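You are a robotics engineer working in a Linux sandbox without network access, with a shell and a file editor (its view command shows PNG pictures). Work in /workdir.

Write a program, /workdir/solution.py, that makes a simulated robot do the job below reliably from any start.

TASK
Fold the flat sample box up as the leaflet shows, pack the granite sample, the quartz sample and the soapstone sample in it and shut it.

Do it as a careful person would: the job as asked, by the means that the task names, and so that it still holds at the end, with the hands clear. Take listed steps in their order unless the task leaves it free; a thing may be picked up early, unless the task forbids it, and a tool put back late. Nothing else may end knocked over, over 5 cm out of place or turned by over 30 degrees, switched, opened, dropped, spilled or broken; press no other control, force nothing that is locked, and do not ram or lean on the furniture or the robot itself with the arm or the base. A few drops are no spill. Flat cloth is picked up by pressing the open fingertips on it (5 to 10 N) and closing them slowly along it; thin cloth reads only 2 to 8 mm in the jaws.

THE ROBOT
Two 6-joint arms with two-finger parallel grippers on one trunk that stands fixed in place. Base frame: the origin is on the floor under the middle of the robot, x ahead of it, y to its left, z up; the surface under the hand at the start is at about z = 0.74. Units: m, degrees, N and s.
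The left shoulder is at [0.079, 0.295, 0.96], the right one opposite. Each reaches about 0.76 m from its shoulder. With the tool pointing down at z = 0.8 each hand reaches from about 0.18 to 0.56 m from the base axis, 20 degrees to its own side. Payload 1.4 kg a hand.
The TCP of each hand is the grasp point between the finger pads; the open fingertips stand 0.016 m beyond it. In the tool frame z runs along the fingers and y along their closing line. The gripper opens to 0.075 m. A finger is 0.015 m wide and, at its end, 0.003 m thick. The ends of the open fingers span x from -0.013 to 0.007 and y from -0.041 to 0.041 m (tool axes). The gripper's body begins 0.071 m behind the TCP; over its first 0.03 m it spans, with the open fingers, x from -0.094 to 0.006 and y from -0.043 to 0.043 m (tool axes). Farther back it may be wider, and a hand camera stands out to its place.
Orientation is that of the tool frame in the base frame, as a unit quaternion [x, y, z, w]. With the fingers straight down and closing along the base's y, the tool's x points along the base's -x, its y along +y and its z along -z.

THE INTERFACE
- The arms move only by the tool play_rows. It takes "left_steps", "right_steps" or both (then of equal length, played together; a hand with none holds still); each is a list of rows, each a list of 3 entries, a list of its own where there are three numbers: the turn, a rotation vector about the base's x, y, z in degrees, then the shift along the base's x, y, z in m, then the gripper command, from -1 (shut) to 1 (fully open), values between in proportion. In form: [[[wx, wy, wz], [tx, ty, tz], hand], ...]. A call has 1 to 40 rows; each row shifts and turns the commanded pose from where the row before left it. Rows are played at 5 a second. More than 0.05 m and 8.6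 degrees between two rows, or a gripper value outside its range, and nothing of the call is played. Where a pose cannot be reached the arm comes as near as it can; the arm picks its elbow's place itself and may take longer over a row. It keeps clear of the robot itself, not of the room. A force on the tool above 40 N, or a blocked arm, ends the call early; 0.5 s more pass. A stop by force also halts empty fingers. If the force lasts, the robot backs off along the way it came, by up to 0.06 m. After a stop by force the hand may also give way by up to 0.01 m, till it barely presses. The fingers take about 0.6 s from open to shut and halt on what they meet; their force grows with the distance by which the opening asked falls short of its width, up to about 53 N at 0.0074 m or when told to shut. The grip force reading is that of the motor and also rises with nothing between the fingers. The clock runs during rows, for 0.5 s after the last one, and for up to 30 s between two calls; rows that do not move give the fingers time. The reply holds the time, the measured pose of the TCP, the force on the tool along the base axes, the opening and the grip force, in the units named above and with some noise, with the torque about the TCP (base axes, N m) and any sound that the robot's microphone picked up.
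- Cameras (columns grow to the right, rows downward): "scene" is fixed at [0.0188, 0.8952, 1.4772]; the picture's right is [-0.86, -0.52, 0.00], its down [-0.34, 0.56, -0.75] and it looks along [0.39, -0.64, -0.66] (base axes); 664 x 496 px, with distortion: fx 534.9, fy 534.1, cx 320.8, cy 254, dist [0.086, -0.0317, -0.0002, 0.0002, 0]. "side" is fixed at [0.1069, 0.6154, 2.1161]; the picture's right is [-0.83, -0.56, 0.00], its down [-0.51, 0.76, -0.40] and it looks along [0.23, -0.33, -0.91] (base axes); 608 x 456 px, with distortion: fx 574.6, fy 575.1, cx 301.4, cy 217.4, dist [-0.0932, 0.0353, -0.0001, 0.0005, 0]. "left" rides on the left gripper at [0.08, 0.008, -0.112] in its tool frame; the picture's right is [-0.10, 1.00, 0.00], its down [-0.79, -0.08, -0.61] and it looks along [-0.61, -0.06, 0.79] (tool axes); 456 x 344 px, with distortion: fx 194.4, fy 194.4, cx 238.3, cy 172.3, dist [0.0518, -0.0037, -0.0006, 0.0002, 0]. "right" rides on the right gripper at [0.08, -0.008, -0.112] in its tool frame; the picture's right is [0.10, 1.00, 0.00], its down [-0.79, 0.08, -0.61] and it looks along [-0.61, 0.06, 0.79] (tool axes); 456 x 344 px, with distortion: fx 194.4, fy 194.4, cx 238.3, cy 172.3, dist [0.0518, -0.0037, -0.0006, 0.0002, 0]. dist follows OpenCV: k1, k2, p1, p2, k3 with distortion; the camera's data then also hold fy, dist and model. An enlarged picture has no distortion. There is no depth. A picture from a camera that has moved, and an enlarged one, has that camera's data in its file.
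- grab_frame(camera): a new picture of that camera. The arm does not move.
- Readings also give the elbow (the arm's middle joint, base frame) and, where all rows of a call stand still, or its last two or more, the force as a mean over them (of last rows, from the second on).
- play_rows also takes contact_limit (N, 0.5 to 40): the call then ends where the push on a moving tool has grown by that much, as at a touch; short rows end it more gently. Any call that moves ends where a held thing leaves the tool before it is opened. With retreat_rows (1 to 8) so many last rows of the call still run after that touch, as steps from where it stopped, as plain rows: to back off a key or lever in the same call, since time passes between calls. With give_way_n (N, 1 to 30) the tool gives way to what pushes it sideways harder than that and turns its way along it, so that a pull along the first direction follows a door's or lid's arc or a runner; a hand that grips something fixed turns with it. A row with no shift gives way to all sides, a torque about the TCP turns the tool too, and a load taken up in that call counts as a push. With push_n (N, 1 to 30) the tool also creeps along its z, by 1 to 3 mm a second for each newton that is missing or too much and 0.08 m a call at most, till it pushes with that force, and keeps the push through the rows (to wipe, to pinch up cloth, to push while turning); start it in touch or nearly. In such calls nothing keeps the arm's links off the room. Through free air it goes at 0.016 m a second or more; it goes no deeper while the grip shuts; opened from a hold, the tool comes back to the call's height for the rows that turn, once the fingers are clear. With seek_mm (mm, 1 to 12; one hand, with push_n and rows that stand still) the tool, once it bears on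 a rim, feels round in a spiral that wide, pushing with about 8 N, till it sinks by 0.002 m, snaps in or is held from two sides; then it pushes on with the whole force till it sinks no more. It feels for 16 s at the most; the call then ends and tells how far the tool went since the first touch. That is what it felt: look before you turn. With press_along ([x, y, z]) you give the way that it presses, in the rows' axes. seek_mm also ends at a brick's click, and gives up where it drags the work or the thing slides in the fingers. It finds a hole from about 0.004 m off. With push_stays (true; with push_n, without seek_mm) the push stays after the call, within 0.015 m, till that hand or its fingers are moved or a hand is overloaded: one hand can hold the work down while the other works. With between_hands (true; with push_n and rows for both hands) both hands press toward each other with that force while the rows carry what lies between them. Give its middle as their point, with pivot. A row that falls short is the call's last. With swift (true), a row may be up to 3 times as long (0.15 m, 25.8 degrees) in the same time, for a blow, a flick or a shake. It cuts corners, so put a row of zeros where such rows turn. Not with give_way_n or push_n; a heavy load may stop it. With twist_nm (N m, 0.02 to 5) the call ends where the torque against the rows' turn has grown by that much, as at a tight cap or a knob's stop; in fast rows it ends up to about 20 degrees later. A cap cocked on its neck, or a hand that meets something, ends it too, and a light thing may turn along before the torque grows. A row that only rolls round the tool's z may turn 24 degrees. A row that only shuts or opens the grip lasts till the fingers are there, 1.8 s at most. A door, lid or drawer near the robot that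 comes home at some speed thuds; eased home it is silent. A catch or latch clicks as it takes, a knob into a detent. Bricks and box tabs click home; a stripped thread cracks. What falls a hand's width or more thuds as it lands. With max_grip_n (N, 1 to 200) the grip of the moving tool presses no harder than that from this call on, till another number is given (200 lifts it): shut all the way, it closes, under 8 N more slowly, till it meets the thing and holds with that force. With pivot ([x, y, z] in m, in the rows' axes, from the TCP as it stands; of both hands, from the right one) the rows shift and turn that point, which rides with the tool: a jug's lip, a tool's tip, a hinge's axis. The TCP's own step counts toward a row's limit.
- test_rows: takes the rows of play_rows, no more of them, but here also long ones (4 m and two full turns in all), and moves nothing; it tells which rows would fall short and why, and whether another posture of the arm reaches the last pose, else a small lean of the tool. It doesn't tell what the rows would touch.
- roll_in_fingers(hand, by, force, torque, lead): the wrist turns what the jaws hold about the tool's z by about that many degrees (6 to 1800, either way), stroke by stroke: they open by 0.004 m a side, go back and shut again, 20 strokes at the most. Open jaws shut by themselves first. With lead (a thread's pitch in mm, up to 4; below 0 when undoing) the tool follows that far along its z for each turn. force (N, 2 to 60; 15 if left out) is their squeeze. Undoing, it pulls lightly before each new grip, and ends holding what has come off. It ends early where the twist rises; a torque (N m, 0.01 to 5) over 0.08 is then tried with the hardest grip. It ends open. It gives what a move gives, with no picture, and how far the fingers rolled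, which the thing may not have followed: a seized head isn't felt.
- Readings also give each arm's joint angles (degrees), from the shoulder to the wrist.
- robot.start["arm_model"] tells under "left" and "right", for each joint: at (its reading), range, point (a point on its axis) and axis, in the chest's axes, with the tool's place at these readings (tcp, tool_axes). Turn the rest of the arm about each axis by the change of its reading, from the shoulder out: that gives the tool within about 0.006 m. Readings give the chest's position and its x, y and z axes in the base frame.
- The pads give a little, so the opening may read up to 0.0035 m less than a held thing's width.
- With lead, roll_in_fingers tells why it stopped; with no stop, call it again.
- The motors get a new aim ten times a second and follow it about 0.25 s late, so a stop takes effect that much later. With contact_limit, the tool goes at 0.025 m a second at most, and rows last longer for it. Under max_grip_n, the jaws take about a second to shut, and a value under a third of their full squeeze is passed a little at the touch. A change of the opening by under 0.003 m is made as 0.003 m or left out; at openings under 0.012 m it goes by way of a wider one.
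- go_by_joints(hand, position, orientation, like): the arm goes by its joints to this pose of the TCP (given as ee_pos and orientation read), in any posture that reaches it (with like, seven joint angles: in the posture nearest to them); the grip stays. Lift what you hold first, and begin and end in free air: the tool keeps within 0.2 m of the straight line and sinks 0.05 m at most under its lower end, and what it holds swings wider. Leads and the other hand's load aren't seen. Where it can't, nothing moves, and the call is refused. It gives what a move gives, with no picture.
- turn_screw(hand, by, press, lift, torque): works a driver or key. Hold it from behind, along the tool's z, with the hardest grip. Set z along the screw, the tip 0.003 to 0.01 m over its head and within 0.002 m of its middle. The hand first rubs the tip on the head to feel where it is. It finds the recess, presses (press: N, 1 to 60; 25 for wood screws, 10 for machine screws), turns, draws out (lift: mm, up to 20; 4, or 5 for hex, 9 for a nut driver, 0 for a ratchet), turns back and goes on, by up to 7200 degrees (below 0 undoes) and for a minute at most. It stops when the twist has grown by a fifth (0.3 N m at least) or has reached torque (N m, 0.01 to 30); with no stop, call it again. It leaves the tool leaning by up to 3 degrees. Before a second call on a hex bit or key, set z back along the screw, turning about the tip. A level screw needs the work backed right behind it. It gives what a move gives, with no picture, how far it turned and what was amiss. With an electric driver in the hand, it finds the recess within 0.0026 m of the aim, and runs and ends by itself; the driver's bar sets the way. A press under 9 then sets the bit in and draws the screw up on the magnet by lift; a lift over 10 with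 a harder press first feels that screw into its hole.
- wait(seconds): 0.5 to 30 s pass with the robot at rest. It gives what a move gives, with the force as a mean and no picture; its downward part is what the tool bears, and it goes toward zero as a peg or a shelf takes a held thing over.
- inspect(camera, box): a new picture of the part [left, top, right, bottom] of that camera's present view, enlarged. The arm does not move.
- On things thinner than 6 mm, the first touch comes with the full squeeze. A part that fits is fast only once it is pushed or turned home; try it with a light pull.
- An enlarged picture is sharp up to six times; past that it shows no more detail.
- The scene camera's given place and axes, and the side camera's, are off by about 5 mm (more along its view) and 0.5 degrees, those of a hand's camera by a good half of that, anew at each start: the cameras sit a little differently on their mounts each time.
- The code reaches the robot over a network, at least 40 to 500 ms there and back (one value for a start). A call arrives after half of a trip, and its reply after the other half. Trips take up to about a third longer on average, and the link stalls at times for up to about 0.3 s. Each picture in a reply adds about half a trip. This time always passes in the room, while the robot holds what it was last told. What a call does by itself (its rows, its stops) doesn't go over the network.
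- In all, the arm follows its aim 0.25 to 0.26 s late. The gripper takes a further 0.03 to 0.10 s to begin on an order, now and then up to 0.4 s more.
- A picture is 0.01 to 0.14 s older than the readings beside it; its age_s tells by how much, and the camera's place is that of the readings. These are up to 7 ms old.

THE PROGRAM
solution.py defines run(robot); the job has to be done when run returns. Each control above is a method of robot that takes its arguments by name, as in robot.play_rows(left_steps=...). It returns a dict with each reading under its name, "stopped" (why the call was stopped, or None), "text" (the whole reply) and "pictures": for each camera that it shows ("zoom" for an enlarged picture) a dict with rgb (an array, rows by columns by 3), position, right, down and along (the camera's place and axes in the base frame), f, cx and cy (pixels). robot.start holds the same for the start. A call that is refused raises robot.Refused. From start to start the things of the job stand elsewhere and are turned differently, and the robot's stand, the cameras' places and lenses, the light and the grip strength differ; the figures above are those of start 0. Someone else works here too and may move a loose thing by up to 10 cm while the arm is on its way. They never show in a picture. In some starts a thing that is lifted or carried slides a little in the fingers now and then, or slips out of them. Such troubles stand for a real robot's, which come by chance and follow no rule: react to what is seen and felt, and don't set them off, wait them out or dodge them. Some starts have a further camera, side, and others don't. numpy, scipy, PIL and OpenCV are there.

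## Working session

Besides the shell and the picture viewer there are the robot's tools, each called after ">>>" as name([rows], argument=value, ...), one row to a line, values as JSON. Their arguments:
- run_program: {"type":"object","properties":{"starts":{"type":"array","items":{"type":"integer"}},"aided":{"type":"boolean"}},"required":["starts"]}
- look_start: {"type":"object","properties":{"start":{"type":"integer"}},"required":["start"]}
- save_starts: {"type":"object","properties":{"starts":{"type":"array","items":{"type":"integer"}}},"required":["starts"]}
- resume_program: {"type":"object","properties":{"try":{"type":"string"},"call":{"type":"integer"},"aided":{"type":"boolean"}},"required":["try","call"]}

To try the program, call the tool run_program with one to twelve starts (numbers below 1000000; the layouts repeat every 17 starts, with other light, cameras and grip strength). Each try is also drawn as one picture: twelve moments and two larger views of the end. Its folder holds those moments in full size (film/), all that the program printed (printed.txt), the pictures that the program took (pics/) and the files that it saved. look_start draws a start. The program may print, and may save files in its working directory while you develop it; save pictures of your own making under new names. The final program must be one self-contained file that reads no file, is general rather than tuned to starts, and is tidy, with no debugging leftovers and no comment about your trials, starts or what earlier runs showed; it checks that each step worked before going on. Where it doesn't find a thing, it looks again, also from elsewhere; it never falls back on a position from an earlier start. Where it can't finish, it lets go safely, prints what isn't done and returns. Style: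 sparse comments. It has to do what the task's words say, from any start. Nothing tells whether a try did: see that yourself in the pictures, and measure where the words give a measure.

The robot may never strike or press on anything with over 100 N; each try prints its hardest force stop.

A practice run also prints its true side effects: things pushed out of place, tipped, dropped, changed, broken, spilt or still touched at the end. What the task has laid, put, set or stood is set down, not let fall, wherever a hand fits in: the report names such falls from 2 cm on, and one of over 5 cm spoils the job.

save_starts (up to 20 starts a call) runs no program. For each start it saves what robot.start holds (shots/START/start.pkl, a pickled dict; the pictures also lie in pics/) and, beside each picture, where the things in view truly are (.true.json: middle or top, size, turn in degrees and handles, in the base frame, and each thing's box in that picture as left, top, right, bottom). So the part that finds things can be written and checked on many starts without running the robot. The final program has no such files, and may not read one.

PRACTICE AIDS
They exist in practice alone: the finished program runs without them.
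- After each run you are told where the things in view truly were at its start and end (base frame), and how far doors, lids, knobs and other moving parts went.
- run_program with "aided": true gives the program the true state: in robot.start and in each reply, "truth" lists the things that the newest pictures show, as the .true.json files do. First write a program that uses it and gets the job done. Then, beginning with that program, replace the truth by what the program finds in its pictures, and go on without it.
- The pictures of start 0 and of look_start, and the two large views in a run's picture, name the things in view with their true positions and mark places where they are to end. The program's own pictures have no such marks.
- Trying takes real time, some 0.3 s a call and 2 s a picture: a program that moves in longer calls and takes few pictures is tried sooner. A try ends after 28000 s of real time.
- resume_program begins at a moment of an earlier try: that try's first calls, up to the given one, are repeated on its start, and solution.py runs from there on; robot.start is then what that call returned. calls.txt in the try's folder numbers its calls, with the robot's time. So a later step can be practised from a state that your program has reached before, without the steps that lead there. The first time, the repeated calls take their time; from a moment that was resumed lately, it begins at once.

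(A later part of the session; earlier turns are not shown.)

```bash
cd /workdir && cat src/f_motion.py src/g_plan.py
```

```text
# ---------------------------------------------------------------- motion

OPEN = 0.075
STAND = 0.165               # how near even a command may come to the robot's stand
STRAIN = np.radians(16), .13       # an arm that trails its command by much more, at a joint or the tool, counts as blocked


def fingertip(side, gap, x=0.):
    """Inner corner of a fingertip in the tool frame."""
    return np.array([x, side * gap / 2, TIP])


class Way:
    """A true pose of the tool, with its opening and the pushes that it is to give."""

    def __init__(self, R, point, at=(0, 0, 0), gap=None, pushes=()):
        self.R, self.p, self.gap, self.pushes = R, point - R @ at, gap, pushes

    def moved(self, shift, gap=None):
        return Way(self.R, self.p + shift, gap=self.gap if gap is None else gap)

    def pushing(self, at, force):
        return Way(self.R, self.p, gap=self.gap, pushes=[*self.pushes, (at, force)])

    def eased(self, share):
        return Way(self.R, self.p, gap=self.gap, pushes=[(at, force * share) for at, force in self.pushes])

    @property
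    def tip(self):
        return self.p + self.R[:, 2] * TIP


class Hand:
    """Turns true poses into commands for a soft arm, and its readings into joint angles."""

    def __init__(self, start, name):
        self.name, self.arm = name, Arm(start, name)
        self.lead, self.load, self.asked = np.zeros(6), np.zeros(6), OPEN
        self.read(start)
        self.halt()
        camera = View(start['pictures'][name])
        p, R = self.pose
        self.mount = R.T @ (camera.p - p), R.T @ camera.R

    def read(self, reply):
        if self.name + '_ee_pos' in reply:
            R = Rotation.from_quat(reply[self.name + '_orientation']).as_matrix()
            self.pose = np.array(reply[self.name + '_ee_pos']), R
            self.q = (self.arm.ik(*self.pose)[0] + np.radians(reply[self.name + '_joint angles'])[self.arm.joints]) / 2
            self.gap, self.squeeze = reply[self.name + '_opening'], reply[self.name + '_gripper_force']
            self.force = np.array(reply[self.name + '_contact_force'])

    def halt(self, aim=None):
        self.aim, self.goal, self.trim = self.q if aim is None else aim, self.q, np.zeros(6)
        self.load = SERVO * (self.aim - self.q)

    def relax(self):
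        """At rest in free air, the command can be no farther from the readings than friction allows."""
        self.aim = self.q + np.clip(self.aim - self.q, -2 * FRICTION, 2 * FRICTION)

    @property
    def posture(self):
        lag = self.goal - self.q
        load = self.load + SERVO * (lag - np.clip(lag, -FRICTION / 2, FRICTION / 2))
        return self.q + self.arm.sag(self.q) - PLAY * self.lead - GEAR * load

    def stand_off(self, q, gap):
        p, R = self.arm.fk(q)
        return ((SHUT_CLOUD + CLOUD_SPREAD * gap) @ R[0]).min() + p[0] - STAND

    def strain(self, q, pushes, gap):
        """Joint torques for the pushes, and the share of them that can be asked for."""
        if not pushes:
            return np.zeros(6), 1
        load = self.arm.torque(q, pushes)
        share, at = 1 / max(1, abs(load / SERVO).max() / STRAIN[0]), self.arm.fk(q)[0]
        while share > .3:
            aim = q + share * load / SERVO
            if norm(self.arm.fk(aim)[0] - at) < STRAIN[1] and self.stand_off(aim, gap) > .005:
                break
            share -= .04
        return load, share

    def command(self, q, pushes=(), gap=None):
        self.load = np.multiply(*self.strain(q, pushes, max(gap or 0, self.gap)))
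        goal = q - self.arm.sag(q) + GEAR * self.load
        self.lead = np.clip(self.lead + (goal - self.goal) / np.radians(.15), -1, 1)
        self.goal = goal
        aim = goal + self.load / SERVO + (.9 * FRICTION + PLAY) * self.lead + self.trim
        return np.clip(aim, *(self.arm.limits + [.02, -.02]).T)

    def step(self, q):
        (p0, R0), (p1, R1) = self.arm.fk(self.aim), self.arm.fk(q)
        self.aim = q
        return np.degrees(rlog(R1 @ R0.T)), p1 - p0


class Body:
    """The robot's two hands and its cameras."""

    def __init__(self, robot):
        self.robot = robot
        self.hands = {name: Hand(robot.start, name) for name in SIDE}
        self.fixed = {name: View(picture) for name, picture in robot.start['pictures'].items() if name not in SIDE}
        self.world = World({n: h.arm for n, h in self.hands.items()}, {n: h.posture for n, h in self.hands.items()})
        self.tables, self.jammed, self.clicks = {}, False, 0

    def call(self, control, **arguments):
        reply = getattr(self.robot, control)(**arguments)
        for hand in self.hands.values():
            hand.read(reply)
        self.clicks += str(reply.get('heard')).count('click')
        return reply

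    def here(self, name):
        hand = self.hands[name]
        p, R = self.world.tool(name, hand.posture)
        return Way(R, p, gap=hand.asked)

    def play(self, aims, pace=.02, turn=6., **options):
        """Play joint aims and openings, as many for each hand; tells whether all were played."""
        rows, passed = {name: [] for name in aims}, {name: [(self.hands[name].aim, self.hands[name].asked)] for name in aims}
        for row in zip(*aims.values()):
            moves = [self.hands[name].step(q) for name, (q, _) in zip(aims, row)]
            n = int(max(max(norm(w) / turn, norm(d) / pace) for w, d in moves)) + 1
            for name, (q, gap), (w, d) in zip(aims, row, moves):
                hand = self.hands[name]
                gaps = np.linspace(hand.asked, hand.asked if gap is None else np.clip(gap, 0, OPEN), n + 1)[1:]
                rows[name] += [[(w / n).tolist(), (d / n).tolist(), float(2 * g / OPEN - 1)] for g in gaps]
                passed[name] += zip(np.linspace(passed[name][-1][0], q, n + 1)[1:], gaps)
                hand.asked = gaps[-1]
        total = len(next(iter(rows.values())))
        for part in np.array_split(np.arange(total), (total + 39) // 40):
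            reply = self.call('play_rows', **{name + '_steps': rows[name][part[0]:part[-1] + 1] for name in rows}, **options)
            lag_log(self, rows, reply)  #dbg
            self.jammed = bool(reply['stopped']) and 'left the tool' not in reply['stopped']
            short = {key.split()[0]: str(reply[key]) for key in reply if 'out of reach' in key}
            if reply['stopped'] or short:
                last = re.search(r'row (\d+)', reply['stopped'] or ' '.join(short.values()))
                i = part[0] + (min(int(last[1]), len(part)) if last else len(part))
                for name in rows:
                    (before, _), (aim, self.hands[name].asked) = passed[name][i - 1:i + 1]
                    self.hands[name].halt((before + aim) / 2 if name in short else aim)
                for name in SIDE if reply['stopped'] else ():
                    self.hands[name].halt()
                return False
        return True

    def follow(self, paths, **options):
        aims = {}
        for name, ways in paths.items():
            aims[name] = []
            for way in ways:
                q, margin = self.world.joints(name, way.p, way.R)
                if margin < -3:
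                    raise Trouble('the %s hand cannot reach its work' % name)
                aims[name].append((q, way))
        return self.play({name: [(self.hands[name].command(q, way.pushes, way.gap), way.gap) for q, way in aims[name]]
                          for name in aims}, **options)

    def glide(self, name, way, step=.012, **options):
        """Move on a straight line, easing the pushes in."""
        here = self.here(name)
        w = rlog(way.R @ here.R.T)
        n = int(max(norm(way.p - here.p) / step, norm(w) / .1)) + 1
        ways = [Way(rexp(w * t) @ here.R, here.p + (way.p - here.p) * t, gap=way.gap, pushes=way.pushes)
                for t in np.linspace(0, 1, n + 1)[1:]]
        return self.follow({name: ways}, **options)

    def settle(self, name, way, tolerance=.0008):
        """Work the friction's lag out of a pose in free air."""
        hand = self.hands[name]
        self.glide(name, way)
        settle_log(self, name, way)  #dbg
        if self.here(name).p[2] > way.p[2] + .012:
            raise Trouble('the %s hand has come down on something' % name)
        for _ in range(3):
            here = self.here(name)
            if norm(here.p - way.p) + .05 * norm(rlog(here.R @ way.R.T)) < tolerance:
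                break
            miss = self.world.joints(name, way.p, way.R)[0] - hand.posture
            off = abs(miss) > np.radians(.07)
            stuck = off & (miss * hand.lead > 0)
            hand.trim += np.clip(miss, -.02, .02) * np.where(stuck, 1, .5 * off)
            hand.lead = np.where(off, np.sign(miss), hand.lead)
            self.follow({name: [way]})

    def jaws(self, name, gap, rows=1, **options):
        return self.play({name: [(self.hands[name].aim, gap)] * rows}, **options)

    def view(self, name, picture):
        view = View(picture)
        view.name, view.table = name, self.tables.get(name, view.table)
        view.mount = self.hands[name].mount if name in SIDE else (self.fixed[name].p, self.fixed[name].R)
        view.postures = {n: (h.posture, h.gap) for n, h in self.hands.items()}
        return self.world.aim(view)

    def picture(self, name, around=None):
        """A picture of a camera, enlarged to the given points if there are any."""
        if around is None:
            return self.view(name, self.call('grab_frame', camera=name)['pictures'][name])
        camera = self.fixed[name]
        uv = camera.project(around)
        low, high = np.clip(uv.min(0) - 12, 0, camera.size - 60), np.clip(uv.max(0) + 12, 60, camera.size)
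        reply = self.call('inspect', camera=name, box=[int(v) for v in np.r_[low, np.maximum(high, low + 60)]])
        return self.view(name, reply['pictures']['zoom'])
# ---------------------------------------------------------------- clearance and travel

REST = 9                    # rows for which the arm goes on settling after a fast move, unseen by its motors


def raised(q, by):
    return q - np.radians(by) * np.array([0, 1, .3, -1.3 if q[3] + np.radians(by) < 1.2 else 0, 0, 0])


class Planner(Body):
    """Keeps the arms off the table, the card, the other things and each other."""

    def solid(self, name, q, gap):
        p, R = self.world.tool(name, q)
        centres, radii = self.hands[name].arm.link_balls(q)
        points = (SHUT_CLOUD + CLOUD_SPREAD * gap) @ R.T + p
        return np.vstack([points, centres]), np.r_[np.zeros(len(points)), radii]

    def standing(self, name):
        return self.solid(name, self.hands[name].posture, self.hands[name].gap)

    def clearance(self, solid, box, other=None, working=False):
        """Least distance to anything; the fingers of a working hand may touch the card and the table."""
        P, r = solid
        n = len(SHUT_CLOUD)
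        body = np.r_[SHUT_CLOUD[:, 2] < -.05 if working else np.ones(n, bool), np.ones(len(P) - n, bool)]
        card = box.distance(P[body]) - r[body]
        moving = np.r_[:n, n + 8:len(P)]
        mount = norm(np.maximum(P[moving][:, ::2] - [STAND - .005, .89], 0)) - r[moving]
        things = np.where(body, self.room.distance(P), self.room.distance(P, tall=True)) - r
        least = min(card.min(), (P[body, 2] - r[body]).min() - TABLE, mount.min(), things.min(),
                    (cdist(P[:n], P[n:n + 6]) - r[n:n + 6]).min())
        if other is not None:
            least = min(least, (cdist(P, other[0]) - r[:, None] - other[1]).min() - .025)
        return least

    def rate(self, name, ways, boxes, other=None, enough=-9.):
        """How comfortably a hand can take these poses: 1 is ample, below 0 it cannot."""
        hand, joints = self.hands[name], [self.world.joints(name, way.p, way.R) for way in ways]
        worth = min(1., min(margin for _, margin in joints) / 12)
        for (q, _), way, box in zip(joints, ways, itertools.cycle(boxes)):
            if worth > enough:
                load, share = hand.strain(q, way.pushes, way.gap)
                worth = min(worth, self.clearance(self.solid(name, q, way.gap), box, other, True) / .015, share * 2.5 - 1,
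                            max(hand.stand_off(q + load / SERVO, way.gap) / .04, 0) if way.pushes else 1)
        return worth

    def travel(self, name, way, rest=REST):
        """Go through free air, by way of higher poses where the direct way is not clear."""
        hand, box, other = self.hands[name], self.world.box, self.standing(OTHER[name])
        gap = max(hand.gap, hand.asked if way.gap is None else way.gap)
        ends = [hand.posture, self.world.joints(name, way.p, way.R)[0]]

        def free(q):
            return self.clearance(self.solid(name, q, gap), box, other)

        def between(stops):
            return [a + (b - a) * t for a, b in zip(stops, stops[1:])
                    for t in np.linspace(0, 1, int(abs(b - a).max() / .08) + 2)[1:]]

        routes = [ends] + [[ends[0], raised(ends[0], a), raised(ends[1], b), ends[1]]
                           for a, b in ((6, 6), (12, 12), (4, 20), (20, 4), (20, 20), (30, 30), (42, 42))]
        for base in (ends[0][0], ends[1][0], (ends[0][0] + ends[1][0]) / 2):
            for roll in (ends[0][5], ends[1][5]):
                high = np.r_[base, np.radians([-10, 85, 55, 90]), roll]
                routes.append([ends[0], raised(ends[0], 15), high, raised(ends[1], 15), ends[1]])
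        floor = [free(q) - .003 for q in ends]
        best = None
        for route in routes:
            qs = between(route)
            spare = min(free(q) - min(.025, *[f + .04 * abs(q - e).max() for f, e in zip(floor, ends)]) for q in qs)
            if best is None or spare > best[0]:
                best = spare, qs
            if spare > 0:
                break
        if best[0] < -.02:
            raise Trouble('the %s hand finds no free way' % name)
        arrived = self.play({name: [(hand.command(q), way.gap) for q in best[1] + ends[1:] * rest]}, pace=.04, turn=8)
        if not arrived and (self.jammed or norm(self.here(name).p - way.p) > .03):
            raise Trouble('the %s hand was stopped on its way' % name)
        relax_log(self, name)  #dbg
        hand.relax()
```

```bash
cd /workdir && for r in runs/097_* runs/106_*; do echo "## $r"; grep -E "^front|propped|lifted|TROUBLE|GAVE|DONE" $r/log.txt | sed 's/np.float64//g' | cut -c1-130 | head -9; done
```

```text
## runs/097_start0
TROUBLE an ear does not stay folded
front (10, -1) ('right', 0.055, 44, 1) 0.75
  propped #227 tip [71 44 20] gap 54.6 sq 0 F [2 1 15] 79 91
  lifted #242 tip [1 -104 79] gap 54.9 sq 1 F [-3 -6 -0] 48 10 8
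## runs/097_start10
TROUBLE an ear does not stay folded
front (10, -1) ('right', 0.055, 44, 1) 0.75
  propped #225 tip [64 48 22] gap 57.6 sq 13 F [4 3 19] 80 92
  lifted #240 tip [0 -101 80] gap 55.2 sq 1 F [-5 -6 -0] 51 9 8
## runs/097_start11
front (10, -1) ('right', 0.045, 44, 1) 0.82
  propped #233 tip [71 32 20] gap 55.9 sq 8 F [3 4 18] 83 92
  lifted #248 tip [1 -103 79] gap 55.1 sq 1 F [-3 -5 -1] 49 9 8
## runs/097_start12
front (10, -1) ('right', 0.055, 38, 1) 0.79
  propped #182 tip [71 44 17] gap 55.7 sq 6 F [1 1 16] 78 92
  lifted #197 tip [3 -104 80] gap 55.7 sq 1 F [-5 -8 -2] 48 9 8
TROUBLE the left hand met too much resistance
TROUBLE the box is not to be found
TROUBLE the box is not where it was
TROUBLE the box is not where it was
TROUBLE the box is not where it was
TROUBLE the box is not where it was
## runs/097_start13
front (15, -1) ('right', 0.055, 44, 1) 0.75
  propped #185 tip [69 42 19] gap 56.8 sq 10 F [3 3 17] 79 92
  lifted #200 tip [0 -108 79] gap 54.8 sq 2 F [-4 -7 1] 46 10 9
## runs/097_start14
front (10, -1) ('right', 0.055, 38, 1) 0.79
  propped #274 tip [72 45 17] gap 54.7 sq 0 F [-1 -2 17] 85 88
  lifted #289 tip [-1 -103 78] gap 55.4 sq 2 F [-1 -4 -0] 48 10 9
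## runs/097_start15
front (10, -1) ('right', 0.055, 50, 1) 0.51
  propped #220 tip [71 45 18] gap 54.7 sq 0 F [4 4 13] 77 87
  lifted #235 tip [-1 -102 77] gap 55.4 sq 1 F [-3 -5 -0] 44 10 8
TROUBLE there is no room to pack the soapstone sample
TROUBLE there is no room to pack the soapstone sample
TROUBLE there is no room to take the soapstone sample
TROUBLE there is no room to pack the soapstone sample
TROUBLE there is no room to pack the soapstone sample
TROUBLE there is no room to take the soapstone sample
## runs/097_start16
front (15, -1) ('right', 0.055, 44, 1) 0.55
  propped #197 tip [72 43 19] gap 56.8 sq 11 F [3 5 15] 78 92
  lifted #212 tip [-2 -106 81] gap 55.8 sq 2 F [-3 -8 2] 46 11 9
TROUBLE the left hand met too much resistance
## runs/097_start4
TROUBLE the left hand was stopped on its way
front (15, -1) ('right', 0.045, 44, 1) 0.82
  propped #242 tip [69 36 17] gap 55.6 sq 6 F [1 1 16] 79 92
  lifted #256 tip [-3 -110 79] gap 54.9 sq 2 F [-1 -7 1] 43 10 9
TROUBLE the left hand met too much resistance
TROUBLE the left hand met too much resistance
TROUBLE the left hand met too much resistance
TROUBLE the left hand met too much resistance
TROUBLE the left hand met too much resistance
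## runs/097_start6
TROUBLE the left hand met too much resistance
TROUBLE the left hand met too much resistance
TROUBLE the left hand met too much resistance
TROUBLE the right back ear does not stay folded
front (10, -1) ('right', 0.055, 44, 1) 0.75
  propped #467 tip [66 45 20] gap 54.8 sq 0 F [4 5 18] 79 90
  lifted #482 tip [2 -101 80] gap 54.8 sq 1 F [-4 -5 0] 51 8 7
## runs/097_start8
front (10, -1) ('right', 0.055, 38, 1) 0.79
  propped #196 tip [71 46 15] gap 57.4 sq 10 F [2 2 15] 81 92
  lifted #211 tip [0 -104 79] gap 55.7 sq 1 F [-3 -6 -2] 48 10 8
TROUBLE there is no room to pack the soapstone sample
TROUBLE there is no room to take the soapstone sample
TROUBLE there is no room to take the soapstone sample
TROUBLE there is no room to pack the soapstone sample
TROUBLE there is no room to take the soapstone sample
TROUBLE there is no room to take the soapstone sample
## runs/106_start10948
front (10, -1) ('right', 0.045, 44, 1) 0.82
  propped #206 tip [71 35 19] gap 55.4 sq 6 F [1 -0 15] 80 92
  lifted #221 tip [3 -104 78] gap 55.2 sq 1 F [-3 -6 -0] 48 10 8
## runs/106_start17379
front (15, -1) ('right', 0.055, 50, 1) 0.51
  propped #214 tip [68 42 19] gap 55.2 sq 0 F [4 3 12] 76 90
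  lifted #229 tip [-1 -108 79] gap 55.4 sq 1 F [-2 -5 -0] 44 10 8
TROUBLE the left hand has come down on something
front (15, -1) ('right', 0.045, 50, 1) 0.58
  propped #312 tip [70 34 20] gap 55.2 sq 1 F [1 -2 12] 81 88
TROUBLE the front wall does not stay locked
front (15, -1) ('right', 0.045, 50, 1) 0.55
  propped #424 tip [70 31 20] gap 55.2 sq 0 F [1 -1 13] 81 90
## runs/106_start17824
front (10, -1) ('right', 0.055, 38, 1) 0.64
  propped #182 tip [72 45 15] gap 55.5 sq 2 F [3 4 16] 78 92
  lifted #197 tip [6 -82 82] gap 55.4 sq 0 F [-4 -4 -0] 0 -0 0
  lifted #213 tip [7 -83 83] gap 55.4 sq 0 F [-3 -3 -1] 0 -0 0
  lifted #227 tip [6 -82 83] gap 55.4 sq 0 F [-3 -3 -0] 0 -0 0
TROUBLE the front wall does not come up
front (10, -1) ('right', 0.045, 44, 1) 0.62
  propped #267 tip [74 35 17] gap 55.5 sq 0 F [2 4 14] 78 88
  lifted #282 tip [8 -83 83] gap 54.6 sq 0 F [-3 -3 -1] 0 -0 0
## runs/106_start2042
front (15, -1) ('right', 0.045, 50, 1) 0.55
  propped #229 tip [70 34 20] gap 55.4 sq 0 F [4 3 13] 76 90
  lifted #244 tip [1 -106 79] gap 55.4 sq 2 F [-3 -5 -0] 46 10 8
TROUBLE the left hand met too much resistance
front (15, -1) ('right', 0.045, 50, 1) 0.58
  propped #344 tip [70 32 21] gap 55.1 sq 1 F [2 4 13] 80 90
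TROUBLE the left hand has come down on something
front (15, -1) ('right', 0.045, 50, 1) 0.58
  propped #407 tip [68 28 23] gap 55.1 sq 0 F [3 3 13] 80 91
## runs/106_start25002
front (10, -1) ('right', 0.055, 38, 1) 0.79
  propped #203 tip [73 43 18] gap 55.4 sq 0 F [3 4 16] 77 91
  lifted #216 tip [7 -82 80] gap 55.1 sq 0 F [-4 -4 -1] 0 0 0
  lifted #232 tip [8 -81 84] gap 55.1 sq 0 F [-3 -3 -1] 0 0 0
  lifted #248 tip [-0 -106 80] gap 55.4 sq 1 F [-5 -8 1] 47 10 9
TROUBLE the soapstone sample is not in the fingers
## runs/106_start32456
front (15, -1) ('right', 0.045, 50, 1) 0.53
  propped #192 tip [71 29 20] gap 55.2 sq 0 F [3 4 14] 79 86
  lifted #205 tip [7 -81 79] gap 55.2 sq 0 F [-2 -4 -1] 0 -0 -0
  lifted #221 tip [4 -81 80] gap 55.2 sq 0 F [-3 -2 -1] 0 -0 0
  lifted #237 tip [5 -79 83] gap 55.2 sq 0 F [-1 -1 -1] 0 -0 0
TROUBLE the front wall does not come up
front (15, -1) ('right', 0.045, 50, 1) 0.54
  propped #277 tip [69 32 19] gap 55.4 sq 0 F [3 4 13] 79 88
  lifted #292 tip [5 -81 80] gap 54.7 sq 0 F [-4 -3 -0] 0 -0 -0
## runs/106_start3647
front (15, -1) ('right', 0.055, 44, 1) 0.65
  propped #215 tip [70 46 20] gap 56.1 sq 6 F [3 5 16] 81 92
  lifted #227 tip [6 -79 83] gap 54.9 sq 0 F [-2 -4 -1] 0 0 0
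  lifted #243 tip [6 -81 83] gap 54.9 sq 0 F [-2 -4 -1] 0 -0 0
  lifted #259 tip [7 -84 82] gap 54.9 sq 0 F [-2 -3 -2] 0 -0 0
TROUBLE the front wall does not come up
front (15, -1) ('right', 0.055, 44, 1) 0.65
  propped #299 tip [72 48 20] gap 56.1 sq 4 F [3 5 16] 81 92
  lifted #313 tip [6 -83 80] gap 54.5 sq 0 F [-3 -2 -0] 0 -0 0
## runs/106_start36942
front (10, -1) ('right', 0.045, 44, 1) 0.82
  propped #195 tip [67 41 16] gap 54.3 sq 0 F [4 5 18] 79 92
  lifted #210 tip [7 -83 85] gap 54.8 sq 0 F [-3 -3 -2] 0 0 0
  lifted #226 tip [6 -84 83] gap 54.8 sq 0 F [-4 -4 -1] 0 -0 0
  lifted #242 tip [6 -85 84] gap 54.8 sq 0 F [-3 -3 -1] 0 0 0
TROUBLE the front wall does not come up
front (10, -1) ('right', 0.045, 44, 1) 0.77
  propped #281 tip [71 39 18] gap 55.1 sq 0 F [4 4 17] 79 84
  lifted #296 tip [8 -84 83] gap 55.4 sq 0 F [-4 -3 -1] 0 -0 0
## runs/106_start43405
front (15, -1) ('right', 0.055, 50, 1) 0.38
  propped #226 tip [69 43 18] gap 55.3 sq 0 F [-1 -4 12] 77 88
  lifted #239 tip [-2 -103 77] gap 55.3 sq 1 F [-4 -6 -1] 45 10 9
TROUBLE the left wing does not stay folded
TROUBLE the left wing does not stay folded
TROUBLE the left hand met too much resistance
TROUBLE the left hand met too much resistance
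TROUBLE the left hand met too much resistance
TROUBLE the left hand met too much resistance
## runs/106_start45227
front (10, -1) ('right', 0.055, 44, 1) 0.75
  propped #204 tip [71 43 20] gap 55.2 sq 0 F [3 2 16] 78 91
  lifted #219 tip [8 -83 82] gap 54.9 sq 0 F [-3 -3 -2] 0 -0 0
  lifted #234 tip [9 -83 82] gap 54.9 sq 0 F [-3 -3 -1] 0 -0 0
  lifted #250 tip [8 -83 82] gap 54.9 sq 0 F [-3 -2 -1] 0 -0 0
TROUBLE the front wall does not come up
front (10, -1) ('right', 0.055, 44, 1) 0.65
  propped #289 tip [69 45 18] gap 56.0 sq 7 F [-0 -2 16] 78 92
  lifted #304 tip [8 -83 82] gap 54.9 sq 0 F [-5 -5 -1] 0 0 0
## runs/106_start45430
front (10, -1) ('right', 0.055, 44, 1) 0.75
  propped #231 tip [69 46 21] gap 54.8 sq 0 F [4 5 19] 77 89
  lifted #244 tip [5 -82 84] gap 55.4 sq 0 F [-3 -3 -0] 0 0 0
  lifted #260 tip [-1 -103 79] gap 55.7 sq 1 F [-5 -7 -0] 48 9 8
## runs/106_start48125
front (10, -1) ('right', 0.045, 50, 1) 0.58
  propped #205 tip [71 34 19] gap 55.2 sq 0 F [3 1 13] 81 90
  lifted #220 tip [5 -82 84] gap 55.2 sq 0 F [-3 -3 -1] 0 -0 -0
  lifted #236 tip [5 -83 85] gap 55.2 sq 0 F [-2 -3 -1] 0 0 0
  lifted #251 tip [7 -81 83] gap 55.2 sq 0 F [-2 -3 -0] 0 0 0
TROUBLE the front wall does not come up
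front (15, -1) ('right', 0.055, 50, 1) 0.51
  propped #291 tip [71 40 21] gap 55.2 sq 0 F [3 3 15] 81 88
  lifted #306 tip [-2 -108 77] gap 55.2 sq 1 F [-2 -6 -1] 43 10 8
```

```bash
cd /workdir && ls -d /tmp/src* ; ls runs/106_start17824 runs/097_start8 | head -60; cat dev/har.py | head -150
```

```text
/tmp/src_079
/tmp/src_084
/tmp/src_097
/tmp/src_106
runs/097_start8:
calls.txt
ck_104.pkl
ck_188.pkl
ck_21.pkl
ck_284.pkl
film
film.png
log.txt
look_103.pkl
look_121.pkl
look_132.pkl
look_135.pkl
look_147.pkl
look_149.pkl
look_160.pkl
look_163.pkl
look_167.pkl
look_180.pkl
look_214.pkl
look_267.pkl
look_284.pkl
look_36.pkl
look_365.pkl
look_389.pkl
look_413.pkl
look_436.pkl
look_460.pkl
look_47.pkl
look_55.pkl
look_67.pkl
look_83.pkl
look_91.pkl
pics
printed.txt
solution.py

runs/106_start17824:
calls.txt
ck_177.pkl
ck_21.pkl
ck_97.pkl
film
film.png
log.txt
look_114.pkl
look_124.pkl
look_127.pkl
look_140.pkl
look_142.pkl
look_155.pkl
look_158.pkl
look_169.pkl
look_200.pkl
look_216.pkl
look_230.pkl
look_257.pkl
look_285.pkl
look_301.pkl
look_317.pkl
WATCH=('front','top','inner','back','lid','flap','left front ear'); TRACE=set(); SAVE=False; FILM=set()
def truebox(B): return B.robot.T.get('flat sample box')
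def lag(B,h):
    H=B.hands[h]; p,R=H.arm.fk(H.aim); return '%s lag %.0fmm %.0fdeg q%s'%(h[0],norm(p-H.pose[0])*1000,np.degrees(norm(rlog(R@H.pose[1].T))),fmt(np.degrees(H.aim-H.q),0))
def relax_log(B,h):
    H=B.hands[h]; k=abs(H.aim-H.q)/FRICTION
    if k.max()>5: log('   relax #%d'%B.robot.n,h,fmt(np.degrees(H.aim-H.q)))
def settle_log(B,h,way):
    m=(B.here(h).p-way.p)*1000
    if norm(m)>6: log('   settle #%d'%B.robot.n,sys._getframe(2).f_code.co_name,fmt(m))
def pry_log(B,h,panel,L,angle):
    if not VERBOSE: return
    H=B.hands[h]; w=B.here(h); e=[(w.p+w.R@fingertip(s*L.k,H.gap)-L.pivot) for s in(-1,1)]
    log('     pry %.0f true %.1f gap %.1f sq %.0f'%(angle,B.robot.angles()[panel],H.gap*1000,H.squeeze),'inner',fmt([e[0]@L.out*1000,e[0][2]*1000+1.5]),'outer',fmt([e[1]@L.out*1000,e[1][2]*1000+1.5]),'F',fmt([H.force@L.out,H.force[2]],0),'box',fmt(((np.array(truebox(B)['centre'])-B.box.p)@L.out*1000),1))
def trace(B,h,i,miss,extra):
    if sys._getframe(2).f_code.co_name in TRACE:
        H=B.hands[h]; R=B.box.R; a=B.robot.angles()
        log('    ~',i,'miss',fmt(miss@R*1000),'gap %.1f sq %.0f'%(H.gap*1000,H.squeeze),'x',fmt(extra@R),short({n:a[n] for n in a if n in WATCH}),'box',fmt(((np.array(truebox(B)['centre'])-B.box.p)@R*1000)[:2],0))
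def state(B,h,tag,*names):
    r=B.robot; H=B.hands[h]; box=B.box; a=r.angles()
    if any(w in tag for w in FILM): B.picture('scene',box.rim())
    log(tag,'#%d'%r.n,'tip',fmt((B.here(h).tip-box.p)@box.R*1000,0),'gap %.1f sq %.0f'%(H.gap*1000,H.squeeze),'F',fmt(H.force@box.R,0),' '.join('%.0f'%a[n] for n in names if n in a))
def log_stone(B,n,s):
    t=B.robot.T.get(n+' sample')
    if s is None or t is None: return log('  stone',n,s and '%.2f'%s.score,t and t['centre'])
    log('  stone',n,'%.2f'%s.score,'err',fmt((s.p-t['centre'])[:2]@rot(Z,s.yaw)[:2,:2]*1000,0),'%.0f'%wrap(s.yaw-t['yaw'],180),'true',fmt((np.array(t['centre'])-B.box.p)@B.box.R*1000,0),t.get('tilt'))
def log_stones(B,found):
    for n in TINTS: log_stone(B,n,B.stones.get(n))
def on_trouble(B,t):
    log('   at #%d'%B.robot.n,short(B.robot.angles()))
    if STRICT: raise SystemExit
STRICT=False; VERBOSE=False
def review_log(B,name,shapes,scores):
    A=np.array([s[name] for s in shapes]); t=B.robot.angles()[name]; far=abs(A-t)>20
    if VERBOSE or scores[~far].max()<scores[far].max()+8 or scores.max()>scores[0]+5: log('  review',name,'est %.0f best %.0f true %.0f'%(A[0],A[scores.argmax()],t),'sc %.0f near %.0f far %.0f'%(scores[0],scores[~far].max(),scores[far].max()))
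_trial,_accept=World.trial,World.accept
def trial(W,views,shapes,pose=None):
    r=_trial(W,views,shapes,pose); CUR.robot.shapes=shapes; return r
def accept(W,views,tr,least=.3):
    r=CUR.robot; shapes=r.shapes; before=(W.x.copy(),W.cov.copy()); ok=_accept(W,views,tr,least); t=truebox(CUR); box=W.box; a=r.angles(); share=tr[0]; sc=getattr(W,'scores',None)
    if SAVE and (shapes or not ok or SAVE>1): dump((W.arms,before,[slim(v) for v in views],shapes,a,t),'look_%d.pkl'%r.n)
    off={n:box.angle[n]-a[n] for n in a if abs(box.angle[n]-a[n])>(5.5 if 'ear' not in n else 10) and not(n in('top','inner') and a.get('top',0)>60 and abs(box.angle['top']+box.angle['inner']-a['top']-a.get('inner',0))<12)}
    err=t and np.r_[(box.p-t['centre'])[:2]*1000,wrap(box.yaw-t['yaw'])]
    new=set(off)-getattr(r,'off',set()) if 'off' in r.__dict__ else off; r.off=set(off)
    if (shapes and (VERBOSE or sc[1]>sc[0]+7)) or new or not ok or share<.4 or (t and norm(err)>10):
        log('  look #%d'%r.n,''.join(v.name[:2] for v in views),'%.2f'%share,'' if ok else 'NO',fmt(err,0) if t else '',' '.join('%.0f/%.0f'%(box.angle[n],a.get(n,-99)) for n in (shapes[0] if shapes else ())),('sc %.0f %.0f %s'%(sc[0],sc[1],fmt(list(sc[2].values()),0)) if shapes else ''),('OFF '+short(off)) if off else '')
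    return ok
def slim(v):
    import copy; v=copy.copy(v); v.light=v.warmth=None; return v
World.trial=trial; World.accept=accept
_hinit=Hand.__init__
def drive(robot,resume=None,first=0,last=99,prep=None):
    global CUR
    t0=time.time(); robot=Proxy(robot)
    CUR=B=restore(robot,*resume) if resume else Job(robot)
    if prep: prep(B)
    try:
        for i,(what,*step) in list(enumerate(B.steps()))[first:last+1]:
            B.attempt(B.steps()[:i+1])
            if 'steps' not in B.__dict__: checkpoint(B,'%d %s (%.0fs)'%(i,what,time.time()-t0))
        print('DONE')
    except Trouble as t: log('GAVE UP',t); print('GAVE UP',t)
    except SystemExit: print('STRICT')
    except Exception: log(traceback.format_exc()); print('CRASH')
    t=truebox(B); log('end',short(robot.angles()))
FORCES=99
_follow=Body.follow
def follow(B,paths,**k):
    try: return _follow(B,paths,**k)
    finally:
        for h,ways in paths.items():
            H=B.hands[h]; ask=sum((f for _,f in ways[-1].pushes),np.zeros(3))
            if norm(H.force)>FORCES or B.jammed:
                log('    F #%d'%B.robot.n,sys._getframe(1).f_code.co_name,sys._getframe(2).f_code.co_name,'ask',fmt(-ask,0),'read',fmt(H.force,0),'off',fmt((B.here(h).tip-ways[-1].tip)*1000,0),'q',fmt(np.degrees(H.q),0),lag(B,h))
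Body.follow=follow
def before(B,name,tag=None):
    f=getattr(type(B),name)
    def g(s,*a,**k):
        s.args=a; checkpoint(s,'before %s %s'%(name,a[:1])); return f(s,*a,**k)
    setattr(type(B),name,g)
def pick(robot,*cands):
    import re
    def t(c): return float(re.search(r'== checkpoint .* call %d t ([\d.]+)'%c[1],open(glob.glob('/workdir/runs/%s*/log.txt'%c[0])[0]).read())[1])
    c=min(cands,key=lambda c:abs(t(c)-robot.start['clock'])); log('resumed',c,t(c),robot.start['clock']); return c
```

```bash
cd /workdir && diff /tmp/src_097/f_motion.py src/f_motion.py; diff /tmp/src_097/g_plan.py src/g_plan.py; diff /tmp/src_097/h_work.py src/h_work.py; diff /tmp/src_097/i_ways.py src/i_ways.py;  diff /tmp/src_097/j_fold.py src/j_fold.py; for f in a_geom b_arm c_card d_vision e_world e_z_room; do diff /tmp/src_097/$f.py src/$f.py; done
```

```text
66a67,70
>     def stand_off(self, q, gap):
>         p, R = self.arm.fk(q)
>         return ((SHUT_CLOUD + CLOUD_SPREAD * gap) @ R[0]).min() + p[0] - STAND
> 
74,75c78,79
<             p, R = self.arm.fk(q + share * load / SERVO)
<             if norm(p - at) < STRAIN[1] and ((SHUT_CLOUD + CLOUD_SPREAD * gap) @ R[0]).min() + p[0] > STAND + .005:
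---
>             aim = q + share * load / SERVO
>             if norm(self.arm.fk(aim)[0] - at) < STRAIN[1] and self.stand_off(aim, gap) > .005:
85c89,90
<         return goal + self.load / SERVO + (.9 * FRICTION + PLAY) * self.lead + self.trim
---
>         aim = goal + self.load / SERVO + (.9 * FRICTION + PLAY) * self.lead + self.trim
>         return np.clip(aim, *(self.arm.limits + [.02, -.02]).T)
39c39
<         joints = [self.world.joints(name, way.p, way.R) for way in ways]
---
>         hand, joints = self.hands[name], [self.world.joints(name, way.p, way.R) for way in ways]
43,44c43,45
<                 worth = min(worth, self.clearance(self.solid(name, q, way.gap), box, other, True) / .015,
<                             self.hands[name].strain(q, way.pushes, way.gap)[1] * 2.5 - 1)
---
>                 load, share = hand.strain(q, way.pushes, way.gap)
>                 worth = min(worth, self.clearance(self.solid(name, q, way.gap), box, other, True) / .015, share * 2.5 - 1,
>                             max(hand.stand_off(q + load / SERVO, way.gap) / .04, 0) if way.pushes else 1)
77c78,79
<         if not self.play({name: [(hand.command(q), way.gap) for q in best[1] + ends[1:] * rest]}, pace=.04, turn=8):
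---
>         arrived = self.play({name: [(hand.command(q), way.gap) for q in best[1] + ends[1:] * rest]}, pace=.04, turn=8)
>         if not arrived and (self.jammed or norm(self.here(name).p - way.p) > .03):
56c56
<             if scores.max() > scores[0] + 5:
---
>             if scores.max() > scores[0] + 9:
166a167,173
> 
>     def press(self, name, ways, **options):
>         """Push in place; more lightly if the force stops that."""
>         try:
>             self.work(name, ways, **options)
>         except Trouble:
>             self.work(name, [ways[-1].eased(share) for share in (.2, .4, .55, .7)], **options)
69c69
< def ear_ways(box, name, lean, angles):
---
> def ear_ways(box, name, lean, angles, tilt=8):
74,75c74
<     R = rot(box.u, lean) @ frame(-Z, k * inward)
<     root = box.folded({wall: 86}).on(wall, SIDE[wall] * .125, .0786 * (out @ box.v))
---
>     root = box.folded({wall: 86}).on(wall, SIDE[wall] * .122, .0786 * (out @ box.v))
78c77,80
<         across = .036 * sin(a) + .002 * (a > 90)
---
>         # Pushed high up or near its crease, the ear would tip its wall in and dig into the card below.
>         R = rot(box.u, lean) @ rot(box.v, SIDE[wall] * np.interp(a, (-25, 8, 45, 105), (0, tilt, tilt, 0))) @ frame(-Z, k * inward)
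>         radius = np.interp(a, (50, 100), (.043, .036))
>         across = radius * sin(a) + .002 * (a > 90)
81c83
<         ways.append(Way(R, root + inward * across + out * .036 * cos(a), at=[0, k * gap / 2, .004], gap=gap,
---
>         ways.append(Way(R, root + inward * across + out * radius * cos(a), at=[0, k * gap / 2, .004], gap=gap,
155a158,166
> 
> 
> def draw_way(stone, stance, behind, up, press=0., pull=0.):
>     """The open fingertips slanting over a stone, at a place measured from the middle of its top."""
>     heading, lean = stance
>     d = np.array([cos(heading), sin(heading), 0])
>     R = frame(-d * sin(lean) - Z * cos(lean), np.cross(d, Z))
>     at = foremost(R, -Z)
>     return Way(R, stone.p + Z * (STONE[2] + up) - d * behind, at=at, gap=.06, pushes=[(at, d * pull - Z * press)])
60,61c60,61
<         self.work(name, [lever.way(lever.tilt, OPEN, press=3, seat=.4 * seat), lever.way(lever.tilt, OPEN, press=20, seat=seat)],
<                   pace=.01)
---
>         self.press(name, [lever.way(lever.tilt, OPEN, press=3, seat=.4 * seat), lever.way(lever.tilt, OPEN, press=20, seat=seat)],
>                    pace=.01)
94c94
<                 angles = min(box.angle[name], 0) - 30, 50, 105, 155
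---
>                 angles = min(box.angle[name], 0) - 27, 8, 50, 105, 155
129c129
<         self.travel('left', ear_ways(self.box, name, lean, [self.box.angle[name] - 32])[0].moved(Z * .055))
---
>         self.travel('left', ear_ways(self.box, name, lean, [self.box.angle[name] - 27])[0].moved(Z * .055))
132c132
<         for goal in (154, 162, 168, 168):
---
>         for goal, tilt in ((154, 8), (162, 12), (168, 12)):
134c134
<             first = box.angle[name] - 32
---
>             first = box.angle[name] - 27
137c137
<             self.stroke('left', ear_ways(box, name, lean, np.linspace(first + 10, goal, 18)), every=6, most=6, gain=.6, pace=.012)
---
>             self.stroke('left', ear_ways(box, name, lean, np.linspace(first + 10, goal, 18), tilt), 6, most=6, gain=.6, pace=.012)
140c140
<             self.work('left', ear_ways(box, name, lean, np.linspace(145, 60, 7)))
---
>             self.work('left', ear_ways(box, name, lean, np.linspace(145, 60, 7), 0))
186a187
>             self.expect(LOCKED, 5)
254c255
<             self.work('left', [way(0, 8, .009, press=press) for press in (10, 15, 20, 24, 28, 28, 28)])
---
>             self.press('left', [way(0, 8, .009, press=press) for press in (10, 15, 20, 24, 28, 28, 28)])
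```

```bash
cd /workdir && ./lg 106_start17824 200 | head -75; sed -n 180,200p runs/106_start17824/calls.txt | cut -c1-250
```

```text
#### 106_start17824
locate 0.00 ['0.73', '0.17']
  look #21 scrilesirileleleleleleririscsi 0.74  [-3 -10 0]   
  stone granite 0.52 err [-2 -7] 2 true [275 26 24] 0
  stone quartz 0.57 err [-1 -9] 1 true [271 103 24] 0
  stone soapstone 0.53 err [0 -7] 0 true [267 181 24] 0
== checkpoint 0 find the blank (94s) call 21 t 27.9 | 
crease left left (0, 0, 1) 1.00
  look #25 le 0.88  [-0 -10 0]   
  bend left 0->36 #33 tip [-101 5 17] gap 63.9 sq 10 F [-8 -1 23] 38
  look #36 lesc 0.96  [-3 -10 0] 17/15 sc 36 37 [4] 
  look #38 le 0.91  [-2 -10 -0]   
  bend left 17->76 #44 tip [-96 3 21] gap 49.8 sq 0 F [-9 -3 23] 74
  look #47 lesc 0.71  [-3 -10 0] 38/35 sc 35 38 [24] 
  look #49 le 0.59  [-3 -10 -0]   
  bend left 38->147 #55 tip [-74 2 12] gap 17.3 sq 5 F [-5 0 22] 141
  look #58 lesc 0.79  [-3 -10 -0] 78/79 sc 25 27 [72] 
crease right left (0, 0, -1) 1.00
  look #61 le 0.72  [-3 -11 0]   
  look #63 le 0.82  [-3 -12 0]   
  bend right 0->36 #73 tip [104 -1 17] gap 64.3 sq 10 F [8 1 22] 38
  look #76 lesc 0.94  [-2 -11 0] 15/15 sc 34 34 [12] 
  look #78 le 0.81  [-2 -12 1]   
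  bend right 15->74 #81 tip [94 1 21] gap 50.3 sq 0 F [8 3 21] 71
  look #84 lesc 0.86  [-3 -11 1] 37/33 sc 39 39 [36] 
  look #86 le 0.57  [-3 -12 1]   
  bend right 37->147 #93 tip [76 5 12] gap 15.8 sq 6 F [5 1 22] 142
  look #96 lesc 0.80  [-3 -12 1] 78/78 sc 30 31 [76] 
== checkpoint 1 raise the side walls (234s) call 97 t 178.4 | left=79 lfe=-1 lbe=-1 right=78 rfe=-2 rbe=-2
bench [0.383 0.318 -180.000] 0.65 cost 0.00 
drag left ('left', 0, 0, -1) 20 20 [0.037 -0.139 95.777]
  look #107 lescsi 0.63  [-2 -11 -0]   
ears {'left front ear': 0, 'left back ear': 12, 'right front ear': 0, 'right back ear': 12} 0.88
  look #110 ri 0.89  [-5 -10 -0]   
  look #114 le 0.85  [-3 -10 -0] -2/-1 sc 12 12 [-4] 
  ear 154 #119 tip [-92 -53 15] gap 19.9 sq 0 F [4 0 -0] 158 82 78
  released #121 tip [-78 -91 13] gap 46.9 sq 0 F [4 2 1] 89 79 78
  look #124 lesc 0.71  [-4 -12 -0] 90/88 sc 17 17 [88] 
  look #127 le 0.69  [-3 -11 -0] -1/-1 sc 10 10 [0] 
  ear 154 #135 tip [-92 55 16] gap 19.6 sq 1 F [3 1 1] 156 83 78
  released #137 tip [-80 93 14] gap 46.8 sq 0 F [6 -1 -0] 88 78 78
  look #140 lesc 0.60  [-3 -13 -0] 89/87 sc 8 10 [92] 
  look #142 le 0.71  [-5 -11 -0] -1/-2 sc 12 11 [-4] 
  ear 154 #150 tip [90 -53 14] gap 18.0 sq 0 F [-2 -1 -1] 156 78 87
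  released #152 tip [83 -94 16] gap 47.3 sq 0 F [3 3 2] 88 78 78
  look #155 lesc 0.68  [-4 -12 1] 89/88 sc 14 14 [88] 
  look #158 le 0.58  [-5 -13 1] -3/-2 sc 11 10 [-4] 
  ear 154 #164 tip [93 55 16] gap 20.3 sq 1 F [-2 2 0] 155 78 82
  released #166 tip [81 97 15] gap 47.4 sq 0 F [1 -1 0] 87 78 77
  look #169 lesc 0.68  [-4 -11 1] 87/87 sc 7 7 [84] 
  review right est 75 best 72 true 77 sc 95 near 104 far 43
  review left back ear est 90 best 92 true 87 sc 16 near 19 far 13
  review right back ear est 87 best 92 true 87 sc 11 near 13 far 12
  look #177 lescsi 0.66  [-3 -10 1]   
== checkpoint 2 fold the ears in (416s) call 177 t 344.3 | left=78 lfe=88 lbe=87 right=77 rfe=88 rbe=87
front (10, -1) ('right', 0.055, 38, 1) 0.64
  propped #182 tip [72 45 15] gap 55.5 sq 2 F [3 4 16] 78 92
  look #184 le 0.75  [-3 -12 1]   
  look #186 le 0.78  [-2 -12 -0]   
  lifted #197 tip [6 -82 82] gap 55.4 sq 0 F [-4 -4 -0] 0 -0 0
  look #200 lesc 0.78  [-3 -11 1] 6/0 -7/-0 -6/0 sc 75 74 [0 0 0] OFF front=6 top=-7 inner=-6
  look #202 le 0.67  [-2 -11 1]   OFF top=-6
  lifted #213 tip [7 -83 83] gap 55.4 sq 0 F [-3 -3 -1] 0 -0 0
  look #216 lesc 0.79  [-3 -10 1] 5/0 -6/-0 -5/0 sc 75 74 [0 0 0] OFF top=-6
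  look #218 le 0.66  [-2 -10 0]   
  lifted #227 tip [6 -82 83] gap 55.4 sq 0 F [-3 -3 -0] 0 -0 0
  look #230 lesc 0.78  [-4 -10 1] 5/0 -6/-0 -5/0 sc 73 72 [0 0 0] OFF top=-6
TROUBLE the front wall does not come up
   at #230 left=78 lfe=88 lbe=87 right=92 rfe=87 rbe=87
  look #257 rileleleleleleririscsi 0.72  [-3 -11 -0] 3/0 -4/-0 -3/0 sc 379 379 [0 0 0] 
  look #257 rileleleleleleririscsi 0.73  [-3 -11 -0]   
  review right est 76 best 72 true 79 sc 188 near 203 far 113
  review right front ear est 89 best 96 true 87 sc 33 near 40 far 28
  review right back ear est 88 best 80 true 87 sc 49 near 58 far 34
  look #257 rileleleleleleririscsi 0.72  [-4 -11 -0]   
180 358.2 s play_rows
181 362.3 s play_rows
182 364.1 s play_rows
183 368.7 s play_rows
184 368.7 s grab_frame
185 369.9 s play_rows
186 370.0 s grab_frame
187 371.0 s play_rows
188 371.8 s play_rows
189 372.6 s play_rows
190 373.3 s play_rows
191 375.1 s play_rows
192 377.4 s play_rows
193 379.2 s play_rows
194 380.4 s play_rows
195 382.4 s play_rows
196 383.7 s play_rows
197 385.4 s play_rows
198 387.5 s play_rows
199 387.5 s grab_frame
200 387.6 s inspect
```

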